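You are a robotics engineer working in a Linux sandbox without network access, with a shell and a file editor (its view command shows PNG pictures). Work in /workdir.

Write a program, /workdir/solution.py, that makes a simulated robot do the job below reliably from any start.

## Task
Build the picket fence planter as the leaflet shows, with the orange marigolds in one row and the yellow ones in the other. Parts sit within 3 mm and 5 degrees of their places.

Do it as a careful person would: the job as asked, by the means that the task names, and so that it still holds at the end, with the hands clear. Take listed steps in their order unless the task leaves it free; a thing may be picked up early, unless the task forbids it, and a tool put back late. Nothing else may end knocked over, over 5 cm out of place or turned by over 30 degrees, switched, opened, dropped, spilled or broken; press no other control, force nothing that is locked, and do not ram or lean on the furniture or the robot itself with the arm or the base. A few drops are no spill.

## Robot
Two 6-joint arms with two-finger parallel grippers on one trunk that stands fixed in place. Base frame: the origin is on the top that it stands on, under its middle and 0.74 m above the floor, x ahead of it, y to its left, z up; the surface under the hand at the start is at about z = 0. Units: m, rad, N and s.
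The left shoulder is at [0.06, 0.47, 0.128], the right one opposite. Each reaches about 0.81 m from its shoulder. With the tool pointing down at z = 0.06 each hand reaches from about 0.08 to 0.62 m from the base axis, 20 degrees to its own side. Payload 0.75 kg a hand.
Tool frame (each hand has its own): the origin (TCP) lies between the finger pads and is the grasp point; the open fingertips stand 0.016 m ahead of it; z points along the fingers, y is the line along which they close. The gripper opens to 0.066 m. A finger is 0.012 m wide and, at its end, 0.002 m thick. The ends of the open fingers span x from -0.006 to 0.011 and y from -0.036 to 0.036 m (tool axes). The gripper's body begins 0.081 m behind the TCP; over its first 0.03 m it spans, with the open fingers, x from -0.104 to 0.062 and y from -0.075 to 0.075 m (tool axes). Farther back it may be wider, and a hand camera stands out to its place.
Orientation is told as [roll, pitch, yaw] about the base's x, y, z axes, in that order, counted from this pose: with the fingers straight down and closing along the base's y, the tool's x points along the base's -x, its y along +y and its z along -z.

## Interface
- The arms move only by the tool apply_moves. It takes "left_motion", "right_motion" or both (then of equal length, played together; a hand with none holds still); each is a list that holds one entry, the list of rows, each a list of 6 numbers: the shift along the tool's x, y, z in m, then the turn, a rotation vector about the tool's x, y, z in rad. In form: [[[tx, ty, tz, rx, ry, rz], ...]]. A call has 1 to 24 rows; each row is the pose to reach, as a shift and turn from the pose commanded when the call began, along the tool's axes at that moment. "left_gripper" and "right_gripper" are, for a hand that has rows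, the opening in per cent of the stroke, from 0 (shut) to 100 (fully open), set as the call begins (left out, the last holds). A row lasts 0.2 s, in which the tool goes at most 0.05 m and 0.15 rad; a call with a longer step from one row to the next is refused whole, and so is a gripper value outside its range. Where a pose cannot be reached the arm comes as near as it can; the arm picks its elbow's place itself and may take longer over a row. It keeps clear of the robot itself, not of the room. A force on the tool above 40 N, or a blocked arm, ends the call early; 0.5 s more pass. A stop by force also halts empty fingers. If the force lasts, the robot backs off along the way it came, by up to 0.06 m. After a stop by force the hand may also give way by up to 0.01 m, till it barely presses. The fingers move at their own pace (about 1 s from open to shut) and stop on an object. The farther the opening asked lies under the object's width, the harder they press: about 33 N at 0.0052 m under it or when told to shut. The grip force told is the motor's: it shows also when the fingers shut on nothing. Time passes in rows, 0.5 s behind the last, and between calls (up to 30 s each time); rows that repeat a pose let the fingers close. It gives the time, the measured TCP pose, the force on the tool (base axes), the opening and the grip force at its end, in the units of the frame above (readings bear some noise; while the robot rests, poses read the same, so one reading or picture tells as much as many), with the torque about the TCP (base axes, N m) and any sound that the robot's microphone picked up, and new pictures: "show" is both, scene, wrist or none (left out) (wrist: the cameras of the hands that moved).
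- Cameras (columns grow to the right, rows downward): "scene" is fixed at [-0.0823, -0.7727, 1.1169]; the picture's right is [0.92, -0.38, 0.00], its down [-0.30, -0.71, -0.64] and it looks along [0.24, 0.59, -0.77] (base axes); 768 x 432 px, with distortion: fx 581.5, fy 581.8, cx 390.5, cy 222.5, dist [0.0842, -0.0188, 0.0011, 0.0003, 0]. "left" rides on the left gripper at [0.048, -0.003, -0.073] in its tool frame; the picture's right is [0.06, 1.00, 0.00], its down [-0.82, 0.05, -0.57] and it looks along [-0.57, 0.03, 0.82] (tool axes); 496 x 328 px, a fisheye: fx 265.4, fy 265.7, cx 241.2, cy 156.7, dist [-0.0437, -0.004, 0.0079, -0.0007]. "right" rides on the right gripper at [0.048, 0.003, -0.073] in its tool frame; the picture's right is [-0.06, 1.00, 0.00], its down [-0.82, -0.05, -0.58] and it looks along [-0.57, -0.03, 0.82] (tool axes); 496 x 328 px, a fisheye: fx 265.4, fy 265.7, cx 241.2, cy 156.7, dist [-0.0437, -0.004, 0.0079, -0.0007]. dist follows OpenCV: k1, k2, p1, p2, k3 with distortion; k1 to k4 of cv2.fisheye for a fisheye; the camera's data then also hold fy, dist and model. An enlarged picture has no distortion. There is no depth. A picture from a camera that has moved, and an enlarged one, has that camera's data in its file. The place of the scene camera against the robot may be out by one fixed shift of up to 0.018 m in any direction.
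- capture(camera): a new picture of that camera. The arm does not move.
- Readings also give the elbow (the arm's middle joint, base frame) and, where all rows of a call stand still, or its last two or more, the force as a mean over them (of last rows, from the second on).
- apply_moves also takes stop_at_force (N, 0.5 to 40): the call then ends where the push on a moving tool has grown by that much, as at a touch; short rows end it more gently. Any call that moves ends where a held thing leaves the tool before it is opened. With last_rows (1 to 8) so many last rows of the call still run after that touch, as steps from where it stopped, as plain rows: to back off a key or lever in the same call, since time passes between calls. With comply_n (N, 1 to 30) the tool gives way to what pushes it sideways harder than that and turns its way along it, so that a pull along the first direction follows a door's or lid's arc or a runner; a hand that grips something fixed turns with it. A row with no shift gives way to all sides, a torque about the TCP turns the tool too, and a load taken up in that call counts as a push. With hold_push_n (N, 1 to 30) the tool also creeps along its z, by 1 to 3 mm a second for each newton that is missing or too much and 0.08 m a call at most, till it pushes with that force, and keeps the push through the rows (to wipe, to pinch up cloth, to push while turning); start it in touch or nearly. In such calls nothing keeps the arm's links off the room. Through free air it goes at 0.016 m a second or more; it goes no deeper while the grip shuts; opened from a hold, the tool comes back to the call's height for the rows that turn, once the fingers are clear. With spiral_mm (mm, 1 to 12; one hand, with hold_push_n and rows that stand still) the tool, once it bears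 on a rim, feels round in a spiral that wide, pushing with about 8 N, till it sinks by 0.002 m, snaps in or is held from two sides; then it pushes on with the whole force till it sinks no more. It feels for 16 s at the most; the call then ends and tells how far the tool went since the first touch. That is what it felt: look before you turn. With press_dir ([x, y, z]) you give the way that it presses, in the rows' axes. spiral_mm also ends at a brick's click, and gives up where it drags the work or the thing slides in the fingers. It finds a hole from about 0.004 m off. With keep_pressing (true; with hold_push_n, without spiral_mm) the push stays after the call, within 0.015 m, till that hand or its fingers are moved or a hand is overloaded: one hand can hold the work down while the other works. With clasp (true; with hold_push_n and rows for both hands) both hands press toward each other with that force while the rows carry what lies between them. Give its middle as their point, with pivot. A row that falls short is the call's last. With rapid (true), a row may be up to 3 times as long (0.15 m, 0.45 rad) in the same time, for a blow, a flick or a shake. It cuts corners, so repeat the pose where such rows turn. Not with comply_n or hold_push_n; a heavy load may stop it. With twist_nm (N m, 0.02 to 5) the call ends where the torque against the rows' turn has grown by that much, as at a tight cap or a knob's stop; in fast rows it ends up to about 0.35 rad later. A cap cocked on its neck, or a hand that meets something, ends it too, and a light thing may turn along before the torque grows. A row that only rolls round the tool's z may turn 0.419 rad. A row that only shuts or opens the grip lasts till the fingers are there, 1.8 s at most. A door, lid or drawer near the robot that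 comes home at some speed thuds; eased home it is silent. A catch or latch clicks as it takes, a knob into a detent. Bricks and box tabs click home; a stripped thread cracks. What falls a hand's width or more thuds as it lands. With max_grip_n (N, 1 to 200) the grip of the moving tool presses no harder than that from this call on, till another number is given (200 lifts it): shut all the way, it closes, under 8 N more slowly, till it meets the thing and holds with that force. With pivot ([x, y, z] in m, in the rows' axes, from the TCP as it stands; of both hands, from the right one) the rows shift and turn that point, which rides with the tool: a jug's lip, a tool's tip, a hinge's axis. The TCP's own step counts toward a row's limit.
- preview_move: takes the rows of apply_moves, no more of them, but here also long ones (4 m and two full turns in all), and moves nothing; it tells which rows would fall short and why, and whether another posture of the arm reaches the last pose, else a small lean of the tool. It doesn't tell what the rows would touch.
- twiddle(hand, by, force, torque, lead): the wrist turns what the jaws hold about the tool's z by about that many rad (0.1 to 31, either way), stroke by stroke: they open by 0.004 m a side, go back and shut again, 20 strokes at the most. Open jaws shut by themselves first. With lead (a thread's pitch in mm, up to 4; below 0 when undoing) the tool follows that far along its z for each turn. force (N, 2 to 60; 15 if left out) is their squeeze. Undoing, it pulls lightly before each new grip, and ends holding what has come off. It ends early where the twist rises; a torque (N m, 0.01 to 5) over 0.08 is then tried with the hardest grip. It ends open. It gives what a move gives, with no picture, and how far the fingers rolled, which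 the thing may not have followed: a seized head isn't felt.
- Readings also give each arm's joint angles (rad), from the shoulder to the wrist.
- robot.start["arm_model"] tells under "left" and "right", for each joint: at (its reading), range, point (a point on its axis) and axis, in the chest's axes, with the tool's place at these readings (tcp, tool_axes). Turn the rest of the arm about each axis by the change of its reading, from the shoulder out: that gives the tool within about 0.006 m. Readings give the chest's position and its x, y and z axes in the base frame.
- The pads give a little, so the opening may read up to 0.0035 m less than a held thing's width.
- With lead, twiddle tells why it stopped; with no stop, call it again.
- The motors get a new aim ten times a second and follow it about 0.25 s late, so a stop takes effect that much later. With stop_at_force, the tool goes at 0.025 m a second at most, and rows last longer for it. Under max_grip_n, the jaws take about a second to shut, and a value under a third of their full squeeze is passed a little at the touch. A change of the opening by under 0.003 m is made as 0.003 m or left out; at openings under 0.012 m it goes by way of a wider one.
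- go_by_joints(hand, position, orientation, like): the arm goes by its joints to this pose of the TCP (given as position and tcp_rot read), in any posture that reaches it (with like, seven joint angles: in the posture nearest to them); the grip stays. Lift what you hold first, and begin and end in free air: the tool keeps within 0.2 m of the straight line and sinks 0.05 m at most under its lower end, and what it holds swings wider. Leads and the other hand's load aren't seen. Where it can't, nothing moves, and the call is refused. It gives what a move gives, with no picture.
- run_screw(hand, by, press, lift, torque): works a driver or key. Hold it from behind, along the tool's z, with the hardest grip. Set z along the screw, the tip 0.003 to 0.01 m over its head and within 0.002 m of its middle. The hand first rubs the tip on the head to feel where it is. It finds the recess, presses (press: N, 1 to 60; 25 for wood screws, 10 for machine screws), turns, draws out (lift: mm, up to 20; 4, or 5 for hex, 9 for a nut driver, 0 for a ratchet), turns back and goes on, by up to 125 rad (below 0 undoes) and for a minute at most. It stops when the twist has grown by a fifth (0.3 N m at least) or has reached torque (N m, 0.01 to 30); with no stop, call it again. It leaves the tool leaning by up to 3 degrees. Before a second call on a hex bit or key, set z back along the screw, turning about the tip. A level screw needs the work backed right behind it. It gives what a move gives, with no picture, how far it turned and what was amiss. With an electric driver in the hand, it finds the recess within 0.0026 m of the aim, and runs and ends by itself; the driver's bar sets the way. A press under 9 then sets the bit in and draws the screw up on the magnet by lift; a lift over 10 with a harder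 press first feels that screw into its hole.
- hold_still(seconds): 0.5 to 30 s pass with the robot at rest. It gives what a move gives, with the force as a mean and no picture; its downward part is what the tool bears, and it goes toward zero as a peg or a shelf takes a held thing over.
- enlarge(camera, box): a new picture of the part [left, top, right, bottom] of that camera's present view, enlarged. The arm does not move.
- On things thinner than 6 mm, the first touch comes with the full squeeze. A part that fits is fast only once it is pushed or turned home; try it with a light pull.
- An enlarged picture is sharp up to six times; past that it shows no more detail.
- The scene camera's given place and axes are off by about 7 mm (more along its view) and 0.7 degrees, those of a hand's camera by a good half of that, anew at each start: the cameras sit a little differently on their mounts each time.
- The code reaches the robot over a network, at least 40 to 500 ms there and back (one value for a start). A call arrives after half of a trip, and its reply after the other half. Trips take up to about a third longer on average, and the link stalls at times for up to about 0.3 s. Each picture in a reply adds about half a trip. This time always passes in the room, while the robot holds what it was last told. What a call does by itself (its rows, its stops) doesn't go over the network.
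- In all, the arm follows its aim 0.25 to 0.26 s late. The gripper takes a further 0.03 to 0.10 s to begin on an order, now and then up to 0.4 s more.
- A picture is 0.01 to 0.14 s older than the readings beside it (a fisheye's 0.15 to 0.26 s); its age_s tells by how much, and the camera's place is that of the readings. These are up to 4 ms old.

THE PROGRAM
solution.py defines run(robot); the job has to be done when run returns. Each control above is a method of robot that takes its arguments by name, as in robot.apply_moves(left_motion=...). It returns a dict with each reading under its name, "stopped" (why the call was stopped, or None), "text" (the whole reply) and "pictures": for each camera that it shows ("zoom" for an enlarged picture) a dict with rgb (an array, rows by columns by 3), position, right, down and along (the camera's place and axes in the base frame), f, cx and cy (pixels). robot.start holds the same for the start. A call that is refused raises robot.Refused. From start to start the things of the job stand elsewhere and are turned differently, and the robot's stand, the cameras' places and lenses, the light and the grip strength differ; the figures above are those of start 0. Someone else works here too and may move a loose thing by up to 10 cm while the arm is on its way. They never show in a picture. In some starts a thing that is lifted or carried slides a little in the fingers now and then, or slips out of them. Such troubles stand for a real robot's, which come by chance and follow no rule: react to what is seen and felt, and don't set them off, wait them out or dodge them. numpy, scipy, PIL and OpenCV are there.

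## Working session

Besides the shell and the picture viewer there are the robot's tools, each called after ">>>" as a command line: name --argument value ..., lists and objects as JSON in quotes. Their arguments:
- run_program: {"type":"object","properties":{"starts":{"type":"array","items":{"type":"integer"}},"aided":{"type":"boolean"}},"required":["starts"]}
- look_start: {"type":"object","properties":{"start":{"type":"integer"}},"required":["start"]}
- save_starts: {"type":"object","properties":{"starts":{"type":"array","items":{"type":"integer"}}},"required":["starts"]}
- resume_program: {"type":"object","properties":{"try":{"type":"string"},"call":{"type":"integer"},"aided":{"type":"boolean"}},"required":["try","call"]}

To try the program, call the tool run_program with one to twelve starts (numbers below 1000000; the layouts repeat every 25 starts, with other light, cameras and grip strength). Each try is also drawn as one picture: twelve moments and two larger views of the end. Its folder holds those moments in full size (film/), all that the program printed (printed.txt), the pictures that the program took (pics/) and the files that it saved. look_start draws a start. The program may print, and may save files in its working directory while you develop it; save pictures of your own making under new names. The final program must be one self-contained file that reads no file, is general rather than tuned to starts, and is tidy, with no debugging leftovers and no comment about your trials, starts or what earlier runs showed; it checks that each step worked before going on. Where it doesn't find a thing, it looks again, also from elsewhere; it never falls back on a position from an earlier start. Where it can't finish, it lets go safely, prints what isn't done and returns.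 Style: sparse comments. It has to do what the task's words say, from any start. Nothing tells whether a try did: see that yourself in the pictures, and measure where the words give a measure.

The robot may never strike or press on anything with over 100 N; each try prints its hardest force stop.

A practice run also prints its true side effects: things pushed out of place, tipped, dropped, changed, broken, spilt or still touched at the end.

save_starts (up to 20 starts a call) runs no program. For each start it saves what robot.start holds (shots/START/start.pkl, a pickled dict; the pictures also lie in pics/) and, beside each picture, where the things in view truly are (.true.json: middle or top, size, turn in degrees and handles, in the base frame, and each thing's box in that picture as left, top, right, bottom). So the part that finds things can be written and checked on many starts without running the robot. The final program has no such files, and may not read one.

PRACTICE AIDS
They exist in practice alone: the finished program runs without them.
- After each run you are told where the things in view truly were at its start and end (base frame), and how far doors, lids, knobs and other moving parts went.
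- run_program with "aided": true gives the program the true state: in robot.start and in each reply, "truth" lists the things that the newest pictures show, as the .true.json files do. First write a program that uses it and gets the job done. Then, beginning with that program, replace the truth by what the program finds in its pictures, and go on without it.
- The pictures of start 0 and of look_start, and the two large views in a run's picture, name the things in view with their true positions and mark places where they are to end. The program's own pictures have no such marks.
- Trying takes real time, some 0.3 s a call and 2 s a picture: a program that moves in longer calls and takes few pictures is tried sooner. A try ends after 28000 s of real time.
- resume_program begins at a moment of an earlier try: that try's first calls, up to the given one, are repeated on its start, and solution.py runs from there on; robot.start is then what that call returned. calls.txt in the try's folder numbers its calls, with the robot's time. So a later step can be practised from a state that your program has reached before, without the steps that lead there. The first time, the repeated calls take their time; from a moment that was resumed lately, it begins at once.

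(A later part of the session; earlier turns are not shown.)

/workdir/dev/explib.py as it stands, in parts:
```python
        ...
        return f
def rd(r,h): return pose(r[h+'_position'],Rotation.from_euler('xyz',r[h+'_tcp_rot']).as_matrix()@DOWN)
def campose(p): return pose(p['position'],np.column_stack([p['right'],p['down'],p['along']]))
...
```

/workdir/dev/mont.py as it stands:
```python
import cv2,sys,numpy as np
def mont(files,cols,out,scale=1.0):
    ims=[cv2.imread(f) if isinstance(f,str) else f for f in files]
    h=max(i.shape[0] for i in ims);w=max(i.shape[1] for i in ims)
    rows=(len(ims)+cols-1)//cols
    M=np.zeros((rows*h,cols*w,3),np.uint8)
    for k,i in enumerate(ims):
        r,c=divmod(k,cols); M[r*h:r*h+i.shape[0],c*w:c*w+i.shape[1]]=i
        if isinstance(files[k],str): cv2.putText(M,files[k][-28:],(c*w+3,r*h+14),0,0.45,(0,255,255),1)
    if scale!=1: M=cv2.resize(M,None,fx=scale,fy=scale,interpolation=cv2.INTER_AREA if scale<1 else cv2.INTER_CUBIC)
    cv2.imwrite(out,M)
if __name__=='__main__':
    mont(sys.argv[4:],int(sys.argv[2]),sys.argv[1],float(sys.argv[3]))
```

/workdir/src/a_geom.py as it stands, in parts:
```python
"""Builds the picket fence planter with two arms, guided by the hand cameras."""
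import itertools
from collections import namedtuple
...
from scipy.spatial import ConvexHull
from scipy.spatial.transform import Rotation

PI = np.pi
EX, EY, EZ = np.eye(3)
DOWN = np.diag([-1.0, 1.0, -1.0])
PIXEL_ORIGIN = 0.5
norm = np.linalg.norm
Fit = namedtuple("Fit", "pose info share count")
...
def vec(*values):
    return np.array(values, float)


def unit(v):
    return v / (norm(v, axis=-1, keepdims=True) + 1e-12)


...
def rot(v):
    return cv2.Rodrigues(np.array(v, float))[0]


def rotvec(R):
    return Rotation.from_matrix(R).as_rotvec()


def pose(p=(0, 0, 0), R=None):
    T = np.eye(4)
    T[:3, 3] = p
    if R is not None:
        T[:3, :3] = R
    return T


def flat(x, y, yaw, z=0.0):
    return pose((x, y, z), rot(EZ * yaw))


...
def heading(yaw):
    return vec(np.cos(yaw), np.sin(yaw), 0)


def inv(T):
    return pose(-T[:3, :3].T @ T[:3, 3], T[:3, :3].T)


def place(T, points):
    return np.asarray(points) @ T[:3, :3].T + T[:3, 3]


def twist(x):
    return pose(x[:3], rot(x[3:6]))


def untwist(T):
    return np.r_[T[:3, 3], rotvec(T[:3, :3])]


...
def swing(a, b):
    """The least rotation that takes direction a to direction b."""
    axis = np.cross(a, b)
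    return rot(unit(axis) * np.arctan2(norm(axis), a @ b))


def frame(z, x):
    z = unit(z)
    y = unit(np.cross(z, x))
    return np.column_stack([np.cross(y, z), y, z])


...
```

View /workdir/pics/m.png

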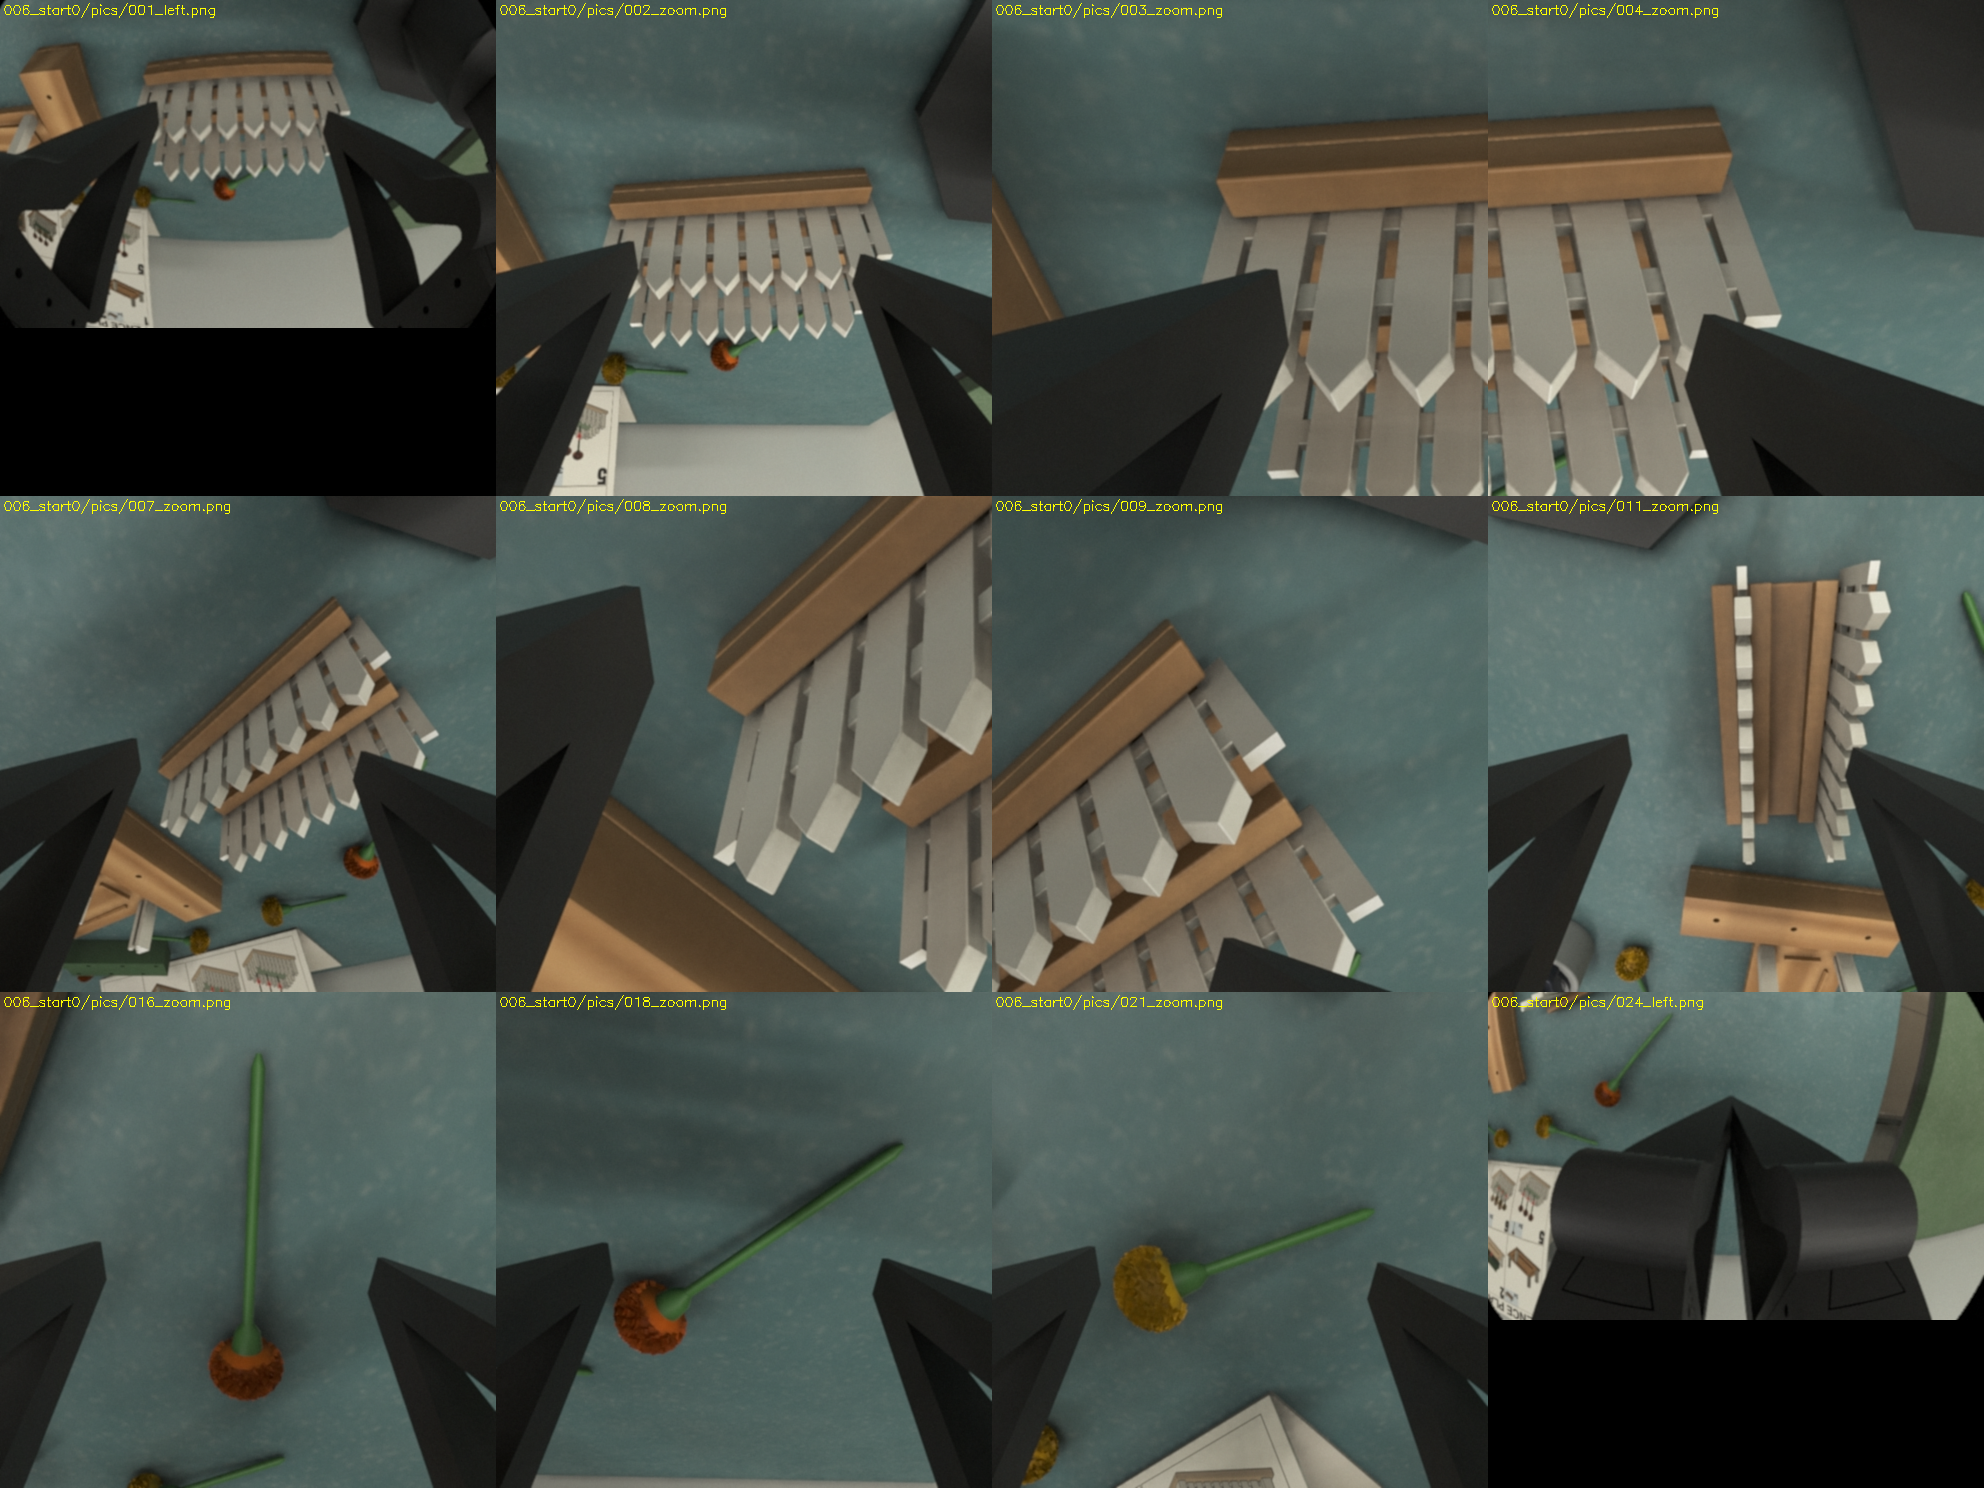

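View /workdir/pics/m2.png

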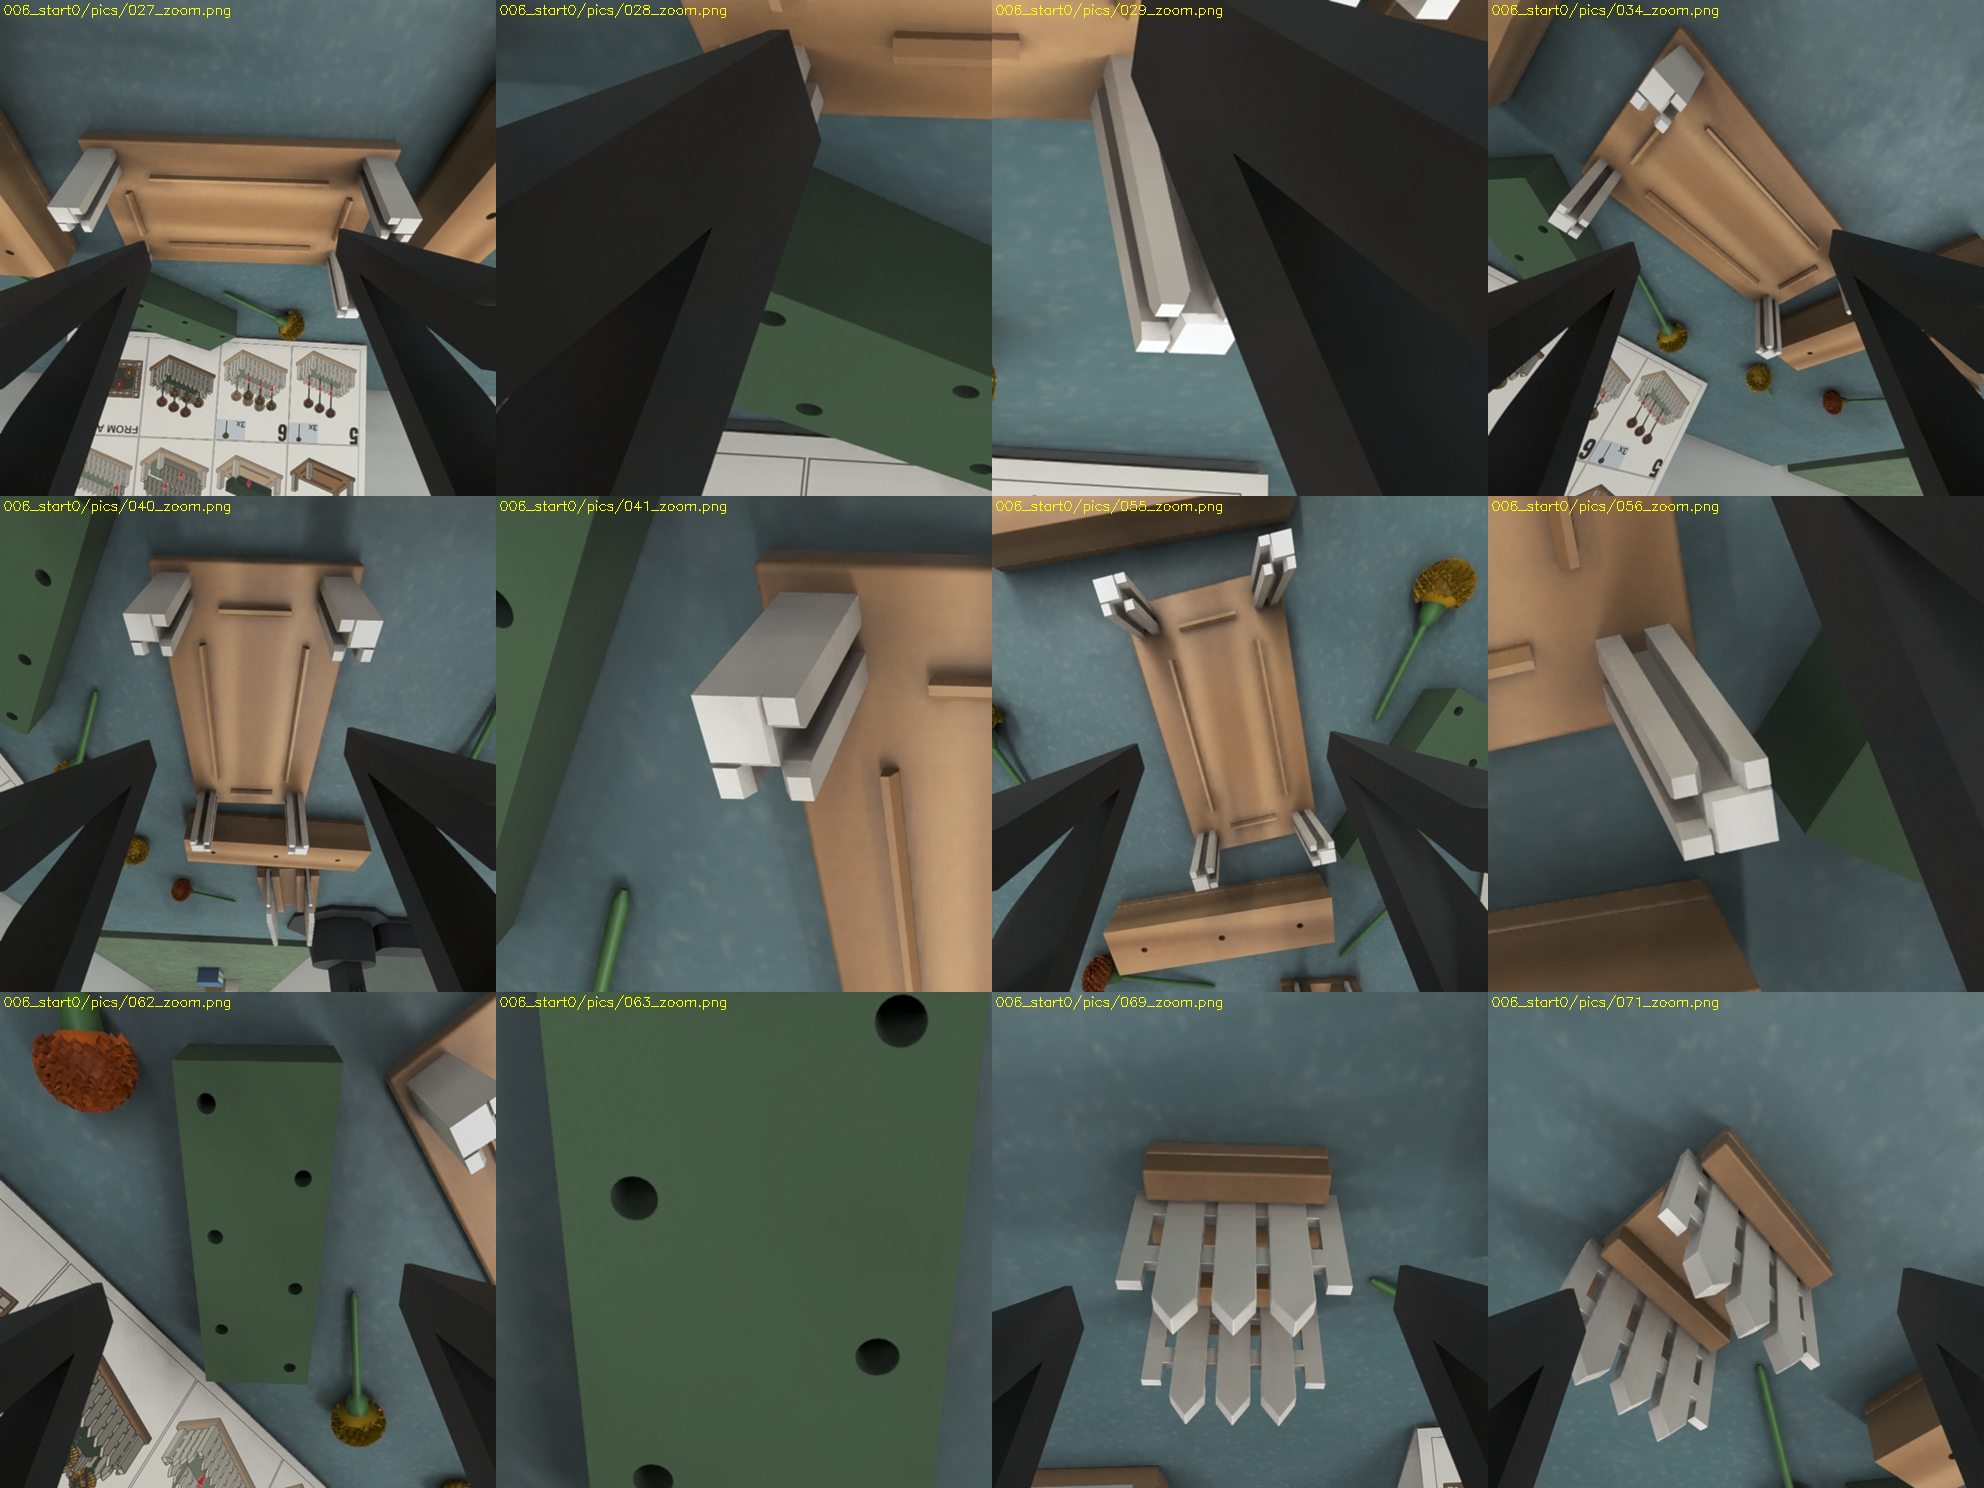

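```bash
cd /workdir
cat > src/b_vision.py <<'E'


# ---------------------------------------------------------------- pictures

class View:
    """One picture with its lens; points are given in the camera's frame."""

    def __init__(self, picture):
        self.rgb = picture["rgb"]
        self.size = vec(self.rgb.shape[1], self.rgb.shape[0])
        self.f = picture["f"]
        self.scale = vec(self.f, picture.get("fy", self.f))
        self.centre = vec(picture["cx"], picture["cy"]) - PIXEL_ORIGIN
        self.lens, self.dist = picture.get("model"), picture.get("dist")
        axes = np.column_stack([picture["right"], picture["down"], picture["along"]])
        self.told = pose(picture["position"], rot(rotvec(axes)))
        self.smooth = cv2.GaussianBlur(self.rgb.astype(np.float32), (0, 0), 0.8)

    def bend(self, a):
        k, s = self.dist, a * a
        if self.lens == "fisheye":
            return 1 + s * (k[0] + s * (k[1] + s * (k[2] + s * k[3])))
        s = np.minimum(s, 1.5)
        return 1 + s * (k[0] + s * k[1]) if self.lens else 1 + 0 * s

    def project(self, P):
        off = norm(P[..., :2], axis=-1, keepdims=True) + 1e-12
        a = np.arctan2(off, P[..., 2:]) if self.lens == "fisheye" else off / np.maximum(P[..., 2:], 1e-4)
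        return P[..., :2] / off * a * self.bend(a) * self.scale + self.centre

    def rays(self, pixels):
        u = (np.asarray(pixels, float) - self.centre) / self.scale
        a = off = norm(u, axis=-1, keepdims=True) + 1e-12
        for _ in range(5):
            a = off / self.bend(a)
        if self.lens != "fisheye":
            a = np.arctan(a)
        return np.concatenate([u / off * np.sin(a), np.cos(a)], axis=-1)

    def inside(self, pixels, margin=2):
        return np.all((pixels >= margin) & (pixels <= self.size - 1 - margin), axis=-1)


def sample(image, pixels):
    """Values at an (n, m, 2) array of pixel places."""
    return cv2.remap(image, pixels.astype(np.float32), None, cv2.INTER_LINEAR, borderMode=cv2.BORDER_REPLICATE)


class Shape:
    """A union of convex solids, with points spread along its edges."""

    def __init__(self, solids, step=0.004):
        self.corners = np.vstack(solids)
        self.solids = [np.array(s, float) for s in solids]
        faces = [self.faces(s) for s in self.solids]
        most = max(map(len, faces))
        self.planes = np.array([np.vstack([f] + [f[:1]] * (most - len(f))) for f in faces])
        points, along = [], []
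        for corners, planes in zip(self.solids, faces):
            on = np.abs(corners @ planes[:, :3].T + planes[:, 3]) < 1e-7
            for i, j in itertools.combinations(range(len(corners)), 2):
                edge = corners[j] - corners[i]
                if (on[i] & on[j]).sum() >= 2 and norm(edge) > 0.0028:
                    n = max(2, int(norm(edge) / step))
                    points += [corners[i] + edge * (k + 1) / (n + 1) for k in range(n)]
                    along += [unit(edge)] * n
        points, along = np.array(points), np.array(along)
        u = unit(np.cross(along, vec(0.31, 0.57, 0.76)))
        turn = np.arange(24)[:, None, None] * PI / 12
        ring = points + 1e-4 * (u * np.cos(turn) + np.cross(along, u) * np.sin(turn))
        buried = np.sum([self.distance(r) < 0 for r in ring], axis=0)
        real = (np.abs(buried - 12) > 0) & (buried < 23)
        self.points, self.along = points[real], along[real]

    @staticmethod
    def faces(corners):
        planes = ConvexHull(corners).equations
        return planes[np.unique(np.round(planes, 5) + 0.0, axis=0, return_index=True)[1]]

    def add_circle(self, centre, radius, n=12):
        out = np.array([heading(a) for a in np.arange(n) * 2 * PI / n])
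        self.points = np.vstack([self.points, centre + radius * out])
        self.along = np.vstack([self.along, np.cross(EZ, out)])

    def distance(self, points):
        """A lower bound on the distance to the shape, negative inside."""
        return (self.planes[..., :3] @ points.T + self.planes[..., 3:]).max(axis=1).min(axis=0)

    def hides(self, eye, points, grow=-2e-5):
        at_eye = (self.planes[..., :3] @ eye + self.planes[..., 3] - grow)[..., None].astype(np.float32)
        rate = self.planes[..., :3].astype(np.float32) @ (points - eye).T.astype(np.float32) + 1e-12
        cross = -at_eye / rate
        enter = np.where(rate < 0, cross, 0).max(axis=1)
        leave = np.where(rate > 0, cross, 1).min(axis=1)
        return np.any(np.maximum(enter, 0) < np.minimum(leave, 1), axis=0)


def visible_edges(view, shape, T, blockers=()):
    """Edge points in sight; blockers are (shape, pose in the camera, margin)."""
    P = place(T, shape.points)
    index = np.flatnonzero(view.inside(view.project(P), 4) & (P[:, 2] > 0.01))
    index = index[norm(np.cross(unit(P[index]), shape.along[index] @ T[:3, :3].T), axis=1) > 0.25]
    for other, at, grow in [(shape, T, -2e-5), *blockers]:
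        back = inv(at)
        index = index[~other.hides(back[:3, 3], place(back, P[index]), grow)]
    return index


def edge_frames(view, shape, index, T):
    P = place(T, shape.points[index])
    across = unit(np.cross(P, shape.along[index] @ T[:3, :3].T))
    pixels = view.project(P)
    tangent = unit(view.project(P + 1e-5 * shape.along[index] @ T[:3, :3].T) - pixels)
    normal = tangent[:, ::-1] * (1, -1)
    gain = np.sum((view.project(P + 1e-5 * across) - pixels) * normal, axis=1) / 1e-5
    across = across @ T[:3, :3]
    return pixels, normal, gain[:, None] * np.hstack([across, np.cross(shape.points[index], across)])


def edge_peaks(view, pixels, normal, reach):
    """Offsets and strengths of the contrast peaks across each edge point."""
    steps = np.arange(-reach - 2, reach + 3)
    line = pixels[:, None] + steps[None, :, None] * normal[:, None]
    side = (normal[:, ::-1] * (1, -1))[:, None]
    profile = sum(sample(view.smooth, line + k * side) for k in (-1.5, 0, 1.5)) / 3
    level = profile[:, 1:-1].mean(axis=2) + 40
    slope = norm(profile[:, 2:] - profile[:, :-2], axis=2)
    a, b, c = slope[:, :-2], slope[:, 1:-1], slope[:, 2:]
    offset = steps[2:-2] + np.clip(0.5 * (a - c) / np.minimum(a - 2 * b + c, -1e-6), -0.5, 0.5)
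    strength = np.clip((b / level[:, 1:-1] - 0.025) / 0.08, 0, 1) * ((b >= a) & (b > c))
    return offset, strength


def fit_edges(view, shape, T, blockers=(), spread=(0.01, 0.05), reaches=(8, 4, 2), prior=None):
    """Refines a pose in the camera; returns it, its information and the share of edges found."""
    prior = T if prior is None else prior
    stiff = np.diag(1 / np.repeat(spread, 6 // len(spread)) ** 2)
    info, found = np.zeros((6, 6)), np.zeros(0)
    for reach in reaches:
        index = visible_edges(view, shape, T, blockers)
        if len(index) < 12:
            return Fit(T, np.zeros((6, 6)), 0.0, 0)
        pixels, normal, J = edge_frames(view, shape, index, T)
        offset, strength = edge_peaks(view, pixels, normal, int(1.5 * reach) + 1)
        drift, x, rows = untwist(inv(prior) @ T), np.zeros(6), np.arange(len(index))
        for width in np.geomspace(reach, max(reach / 3, 0.7), 6):
            miss = offset - (J @ x)[:, None]
            vote = strength * np.exp(-0.5 * (miss / width) ** 2)
            best = vote.argmax(axis=1)
            found = vote[rows, best]
            weight = found / max(width, 1.0) ** 2
            info = J.T @ (J * weight[:, None])
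            x = np.linalg.solve(info + stiff, J.T @ (weight * offset[rows, best]) - stiff @ drift)
        T = T @ twist(x)
    return Fit(T, info, found.mean(), len(found))
E
sed -i 's/^import itertools/import itertools\nfrom collections import namedtuple/; s/^from scipy.spatial.transform/from scipy.spatial import ConvexHull\nfrom scipy.spatial.transform/; s/^norm = np.linalg.norm/PIXEL_ORIGIN = 0.5\nnorm = np.linalg.norm\nFit = namedtuple("Fit", "pose info share count")/' src/a_geom.py
cat > dev/lib.py <<'E'
import sys,json,pickle,glob,os,time
sys.path.insert(0,'/workdir/dev')
for _f in sorted(glob.glob('/workdir/src/*.py')): exec(compile(open(_f).read(),_f,'exec'))
from mont import mont
np.set_printoptions(precision=4,suppress=True,linewidth=200)
def loadpic(f):
    p=json.load(open(f[:-4]+'.json')); p={k:(np.array(v) if isinstance(v,list) else v) for k,v in p.items()}
    p['rgb']=cv2.imread(f)[...,::-1].copy(); return p
def loadlog(d):
    out=[];f=open(d+'/log.pkl','rb')
    while True:
        try: out.append(pickle.load(f))
        except EOFError: return out
def rd(r,h): return pose(r[h+'_position'],Rotation.from_euler('xyz',r[h+'_tcp_rot']).as_matrix()@DOWN)
def draw(v,items,S=1,im=None):
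    if im is None: im=cv2.resize(v.rgb[...,::-1],None,fx=S,fy=S,interpolation=cv2.INTER_CUBIC)
    for k,it in enumerate(items):
        sh,T=it[:2]
        i=visible_edges(v,sh,T,it[2] if len(it)>2 else ())
        for p in v.project(place(T,sh.points[i])):
            cv2.circle(im,tuple(int(round(c)) for c in ((p+.5)*S-.5)*16),14,[(0,0,255),(0,255,255),(255,0,255),(255,255,0)][k%4],-1,cv2.LINE_AA,4)
    return im
E
cat > dev/geo.py <<'E'
from lib import *
def box(x0,x1,y0,y1,z0,z1): return np.array(list(itertools.product((x0,x1),(y0,y1),(z0,z1))),float)
def rect(x0,x1,y0,y1,z): return [(x,y,z) for x in (x0,x1) for y in (y0,y1)]
def base(p):
    S=[box(-p['a'],p['a'],-p['b'],p['b'],0,p['t'])]
    cx,cy,h,d,w,H,c,cz=[p[k] for k in 'cx cy h d w H c cz'.split()]
    t=p['t']
    def col(x0,x1,y0,y1,m):
        return np.array(rect(x0,x1,y0,y1,t)+rect(x0,x1,y0,y1,H-cz)+rect(x0+c*m[0],x1-c*m[1],y0+c*m[2],y1-c*m[3],H))+[cx,cy,0]
    post=[col(-d,h,-d,h,(1,0,1,0)),col(-h,-d,w,h,(0,0,1,0)),col(w,h,-h,-d,(1,0,0,0)),col(-h,-w,-h,-w,(0,1,0,1))]
    for sx in (1,-1):
        for sy in (1,-1): S+=[s*[sx,sy,1] for s in post]
        prof=[(0,t),(p['rw'],t),(p['rw'],t+p['rh']),(p['rc'],t+p['rh']),(0,t+p['rz'])]
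        S.append(np.array([(x,sx*(p['ry']+u),z) for u,z in prof for x in (-p['rl'],p['rl'])]))
        S.append(np.array([(sx*(p['rx']+u),y,z) for u,z in prof for y in (-p['rs'],p['rs'])]))
    return [s/1000 for s in S]
PB=dict(a=100,b=55,t=10,cx=87,cy=42,h=7,d=3,w=2.5,H=70,c=1,cz=2.5,rw=3,rh=4,rc=1.5,rz=2,ry=28.5,rx=75.5,rl=55,rs=16)
def panel(p,n):
    L=p['L%d'%n];S=[]
    for k in range(n):
        x=(k-(n-1)/2)*p['p%d'%n];w=p['w']
        S.append(np.array([(x+u,y,z) for u,z in((-w,p['z0']),(w,p['z0']),(-w,p['sh']),(w,p['sh']),(0,p['H'])) for y in(-p['t'],p['t'])]))
    for s in(1,-1): S.append(box(s*L,s*(L-p['sw']),-p['st'],p['st'],0,p['sH']))
    for a,b in(('r0','r1'),('r2','r3')): S.append(box(-L+p['sw'],L-p['sw'],-p['st'],p['st'],p[a],p[b]))
    return [s/1000 for s in S]
PP=dict(L8=83.5,L3=38.5,p8=18.5,p3=18.5,w=7,z0=0,sh=61,H=70,t=3.5,sw=8,st=2,sH=58,r0=12,r1=20,r2=40,r3=48)
def shift_search(v,sh,T,R=60,K=4,**k):
    i=visible_edges(v,sh,T); i=i[::max(1,len(i)//300)]
    px,n,J=edge_frames(v,sh,i,T)
    g=cv2.GaussianBlur(v.smooth,(0,0),1.5);gx=cv2.Sobel(g,-1,1,0)/8;gy=cv2.Sobel(g,-1,0,1)/8
    st=np.arange(-R,R+1,2);G=np.stack(np.meshgrid(st,st),-1).reshape(-1,2)
    Q=px[:,None]+G[None]
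    sc=np.minimum(norm(sample(gx,Q)*n[:,None,:1]+sample(gy,Q)*n[:,None,1:],axis=2),8).mean(0).reshape(len(st),-1)
    pk=np.flatnonzero((sc==ndimage.maximum_filter(sc,5)).ravel());pk=pk[np.argsort(-sc.ravel()[pk])][:K]
    c=px.mean(0);F=[]
    for j in pk:
        T1=pose(R=swing(v.rays(c),v.rays(c+G[j])))@T
        F.append(fit_edges(v,sh,T1,reaches=(10,8,6,4,2),**k))
    return max(F,key=lambda f:f.share)
D='/workdir/runs/006_start0/pics/'
if __name__=='__main__':
    ims=[];out={}
    B=flat(0.284,-0.042,np.radians(-86))
    for name,sh,W,ids in (('base',Shape(base(PB)),B,(27,34,40,47,55)),('long',Shape(panel(PP,8)),flat(.17,.284,np.radians(-78),.008),(2,7,11)),('short',Shape(panel(PP,3)),flat(.302,-.362,np.radians(-99),.008),(69,71)),('block',Shape([box(-.075,.075,-.028,.028,0,.036)]),flat(.423,-.112,np.radians(-125)),(62,65))):
      for i in ids:
        v=View(loadpic(D+'%03d_zoom.png'%i));t=time.time()
        f=shift_search(v,sh,inv(v.told)@W,K=8)
        print(name,i,len(sh.points),f.share,f.count,untwist(inv(v.told)@W@inv(f.pose)),time.time()-t)
        ims.append(draw(v,[(sh,f.pose)]));out[i]=W@inv(f.pose)
    mont(ims,4,'/workdir/pics/m.png');pickle.dump(out,open('/workdir/dev/cams.pkl','wb'))
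E
cd dev; python3 geo.py
```

```text
base 27 1786 0.3677123249637454 1217 [ 0.0039 -0.0038 -0.0014 -0.03    0.0157 -0.0115] 0.3735487461090088
base 34 1786 0.4443568016975292 1109 [ 0.0036 -0.0047  0.0011 -0.0226 -0.005  -0.046 ] 0.3372783660888672
base 40 1786 0.4777063063634456 1215 [ 0.0031 -0.0002  0.0024  0.0287 -0.0119 -0.04  ] 0.30182766914367676
base 47 1786 0.4008954097432692 1238 [-0.0039  0.0016  0.0008  0.0477  0.0177  0.0021] 0.2931032180786133
base 55 1786 0.45511743817089156 1269 [-0.001  -0.0047  0.0012 -0.0025  0.0314 -0.0042] 0.3010976314544678
long 2 872 0.4753090403686963 585 [ 0.0004 -0.0086 -0.0021 -0.0434  0.003   0.0377] 0.2707374095916748
long 7 872 0.5367698095386655 508 [ 0.0004  0.006   0.0006  0.0473 -0.0132  0.0174] 0.24096035957336426
long 11 872 0.7544173240295222 136 [-0.0001  0.0044 -0.0013  0.0249 -0.0251  0.0214] 0.08482837677001953
short 69 444 0.41481077835591107 289 [ 0.0026 -0.0094 -0.0021 -0.0863  0.0032 -0.0258] 0.11937546730041504
short 71 444 0.5510197595663809 258 [ 0.0015  0.0031 -0.0007  0.035  -0.0248 -0.024 ] 0.10943937301635742
block 62 240 0.899513703072744 116 [ 0.0037 -0.0014  0.0013  0.0005 -0.0229 -0.0321] 0.06850624084472656
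block 65 240 0.8610516205783398 157 [ 0.0003  0.0014  0.0015  0.0461 -0.0004 -0.0017] 0.07995390892028809
```

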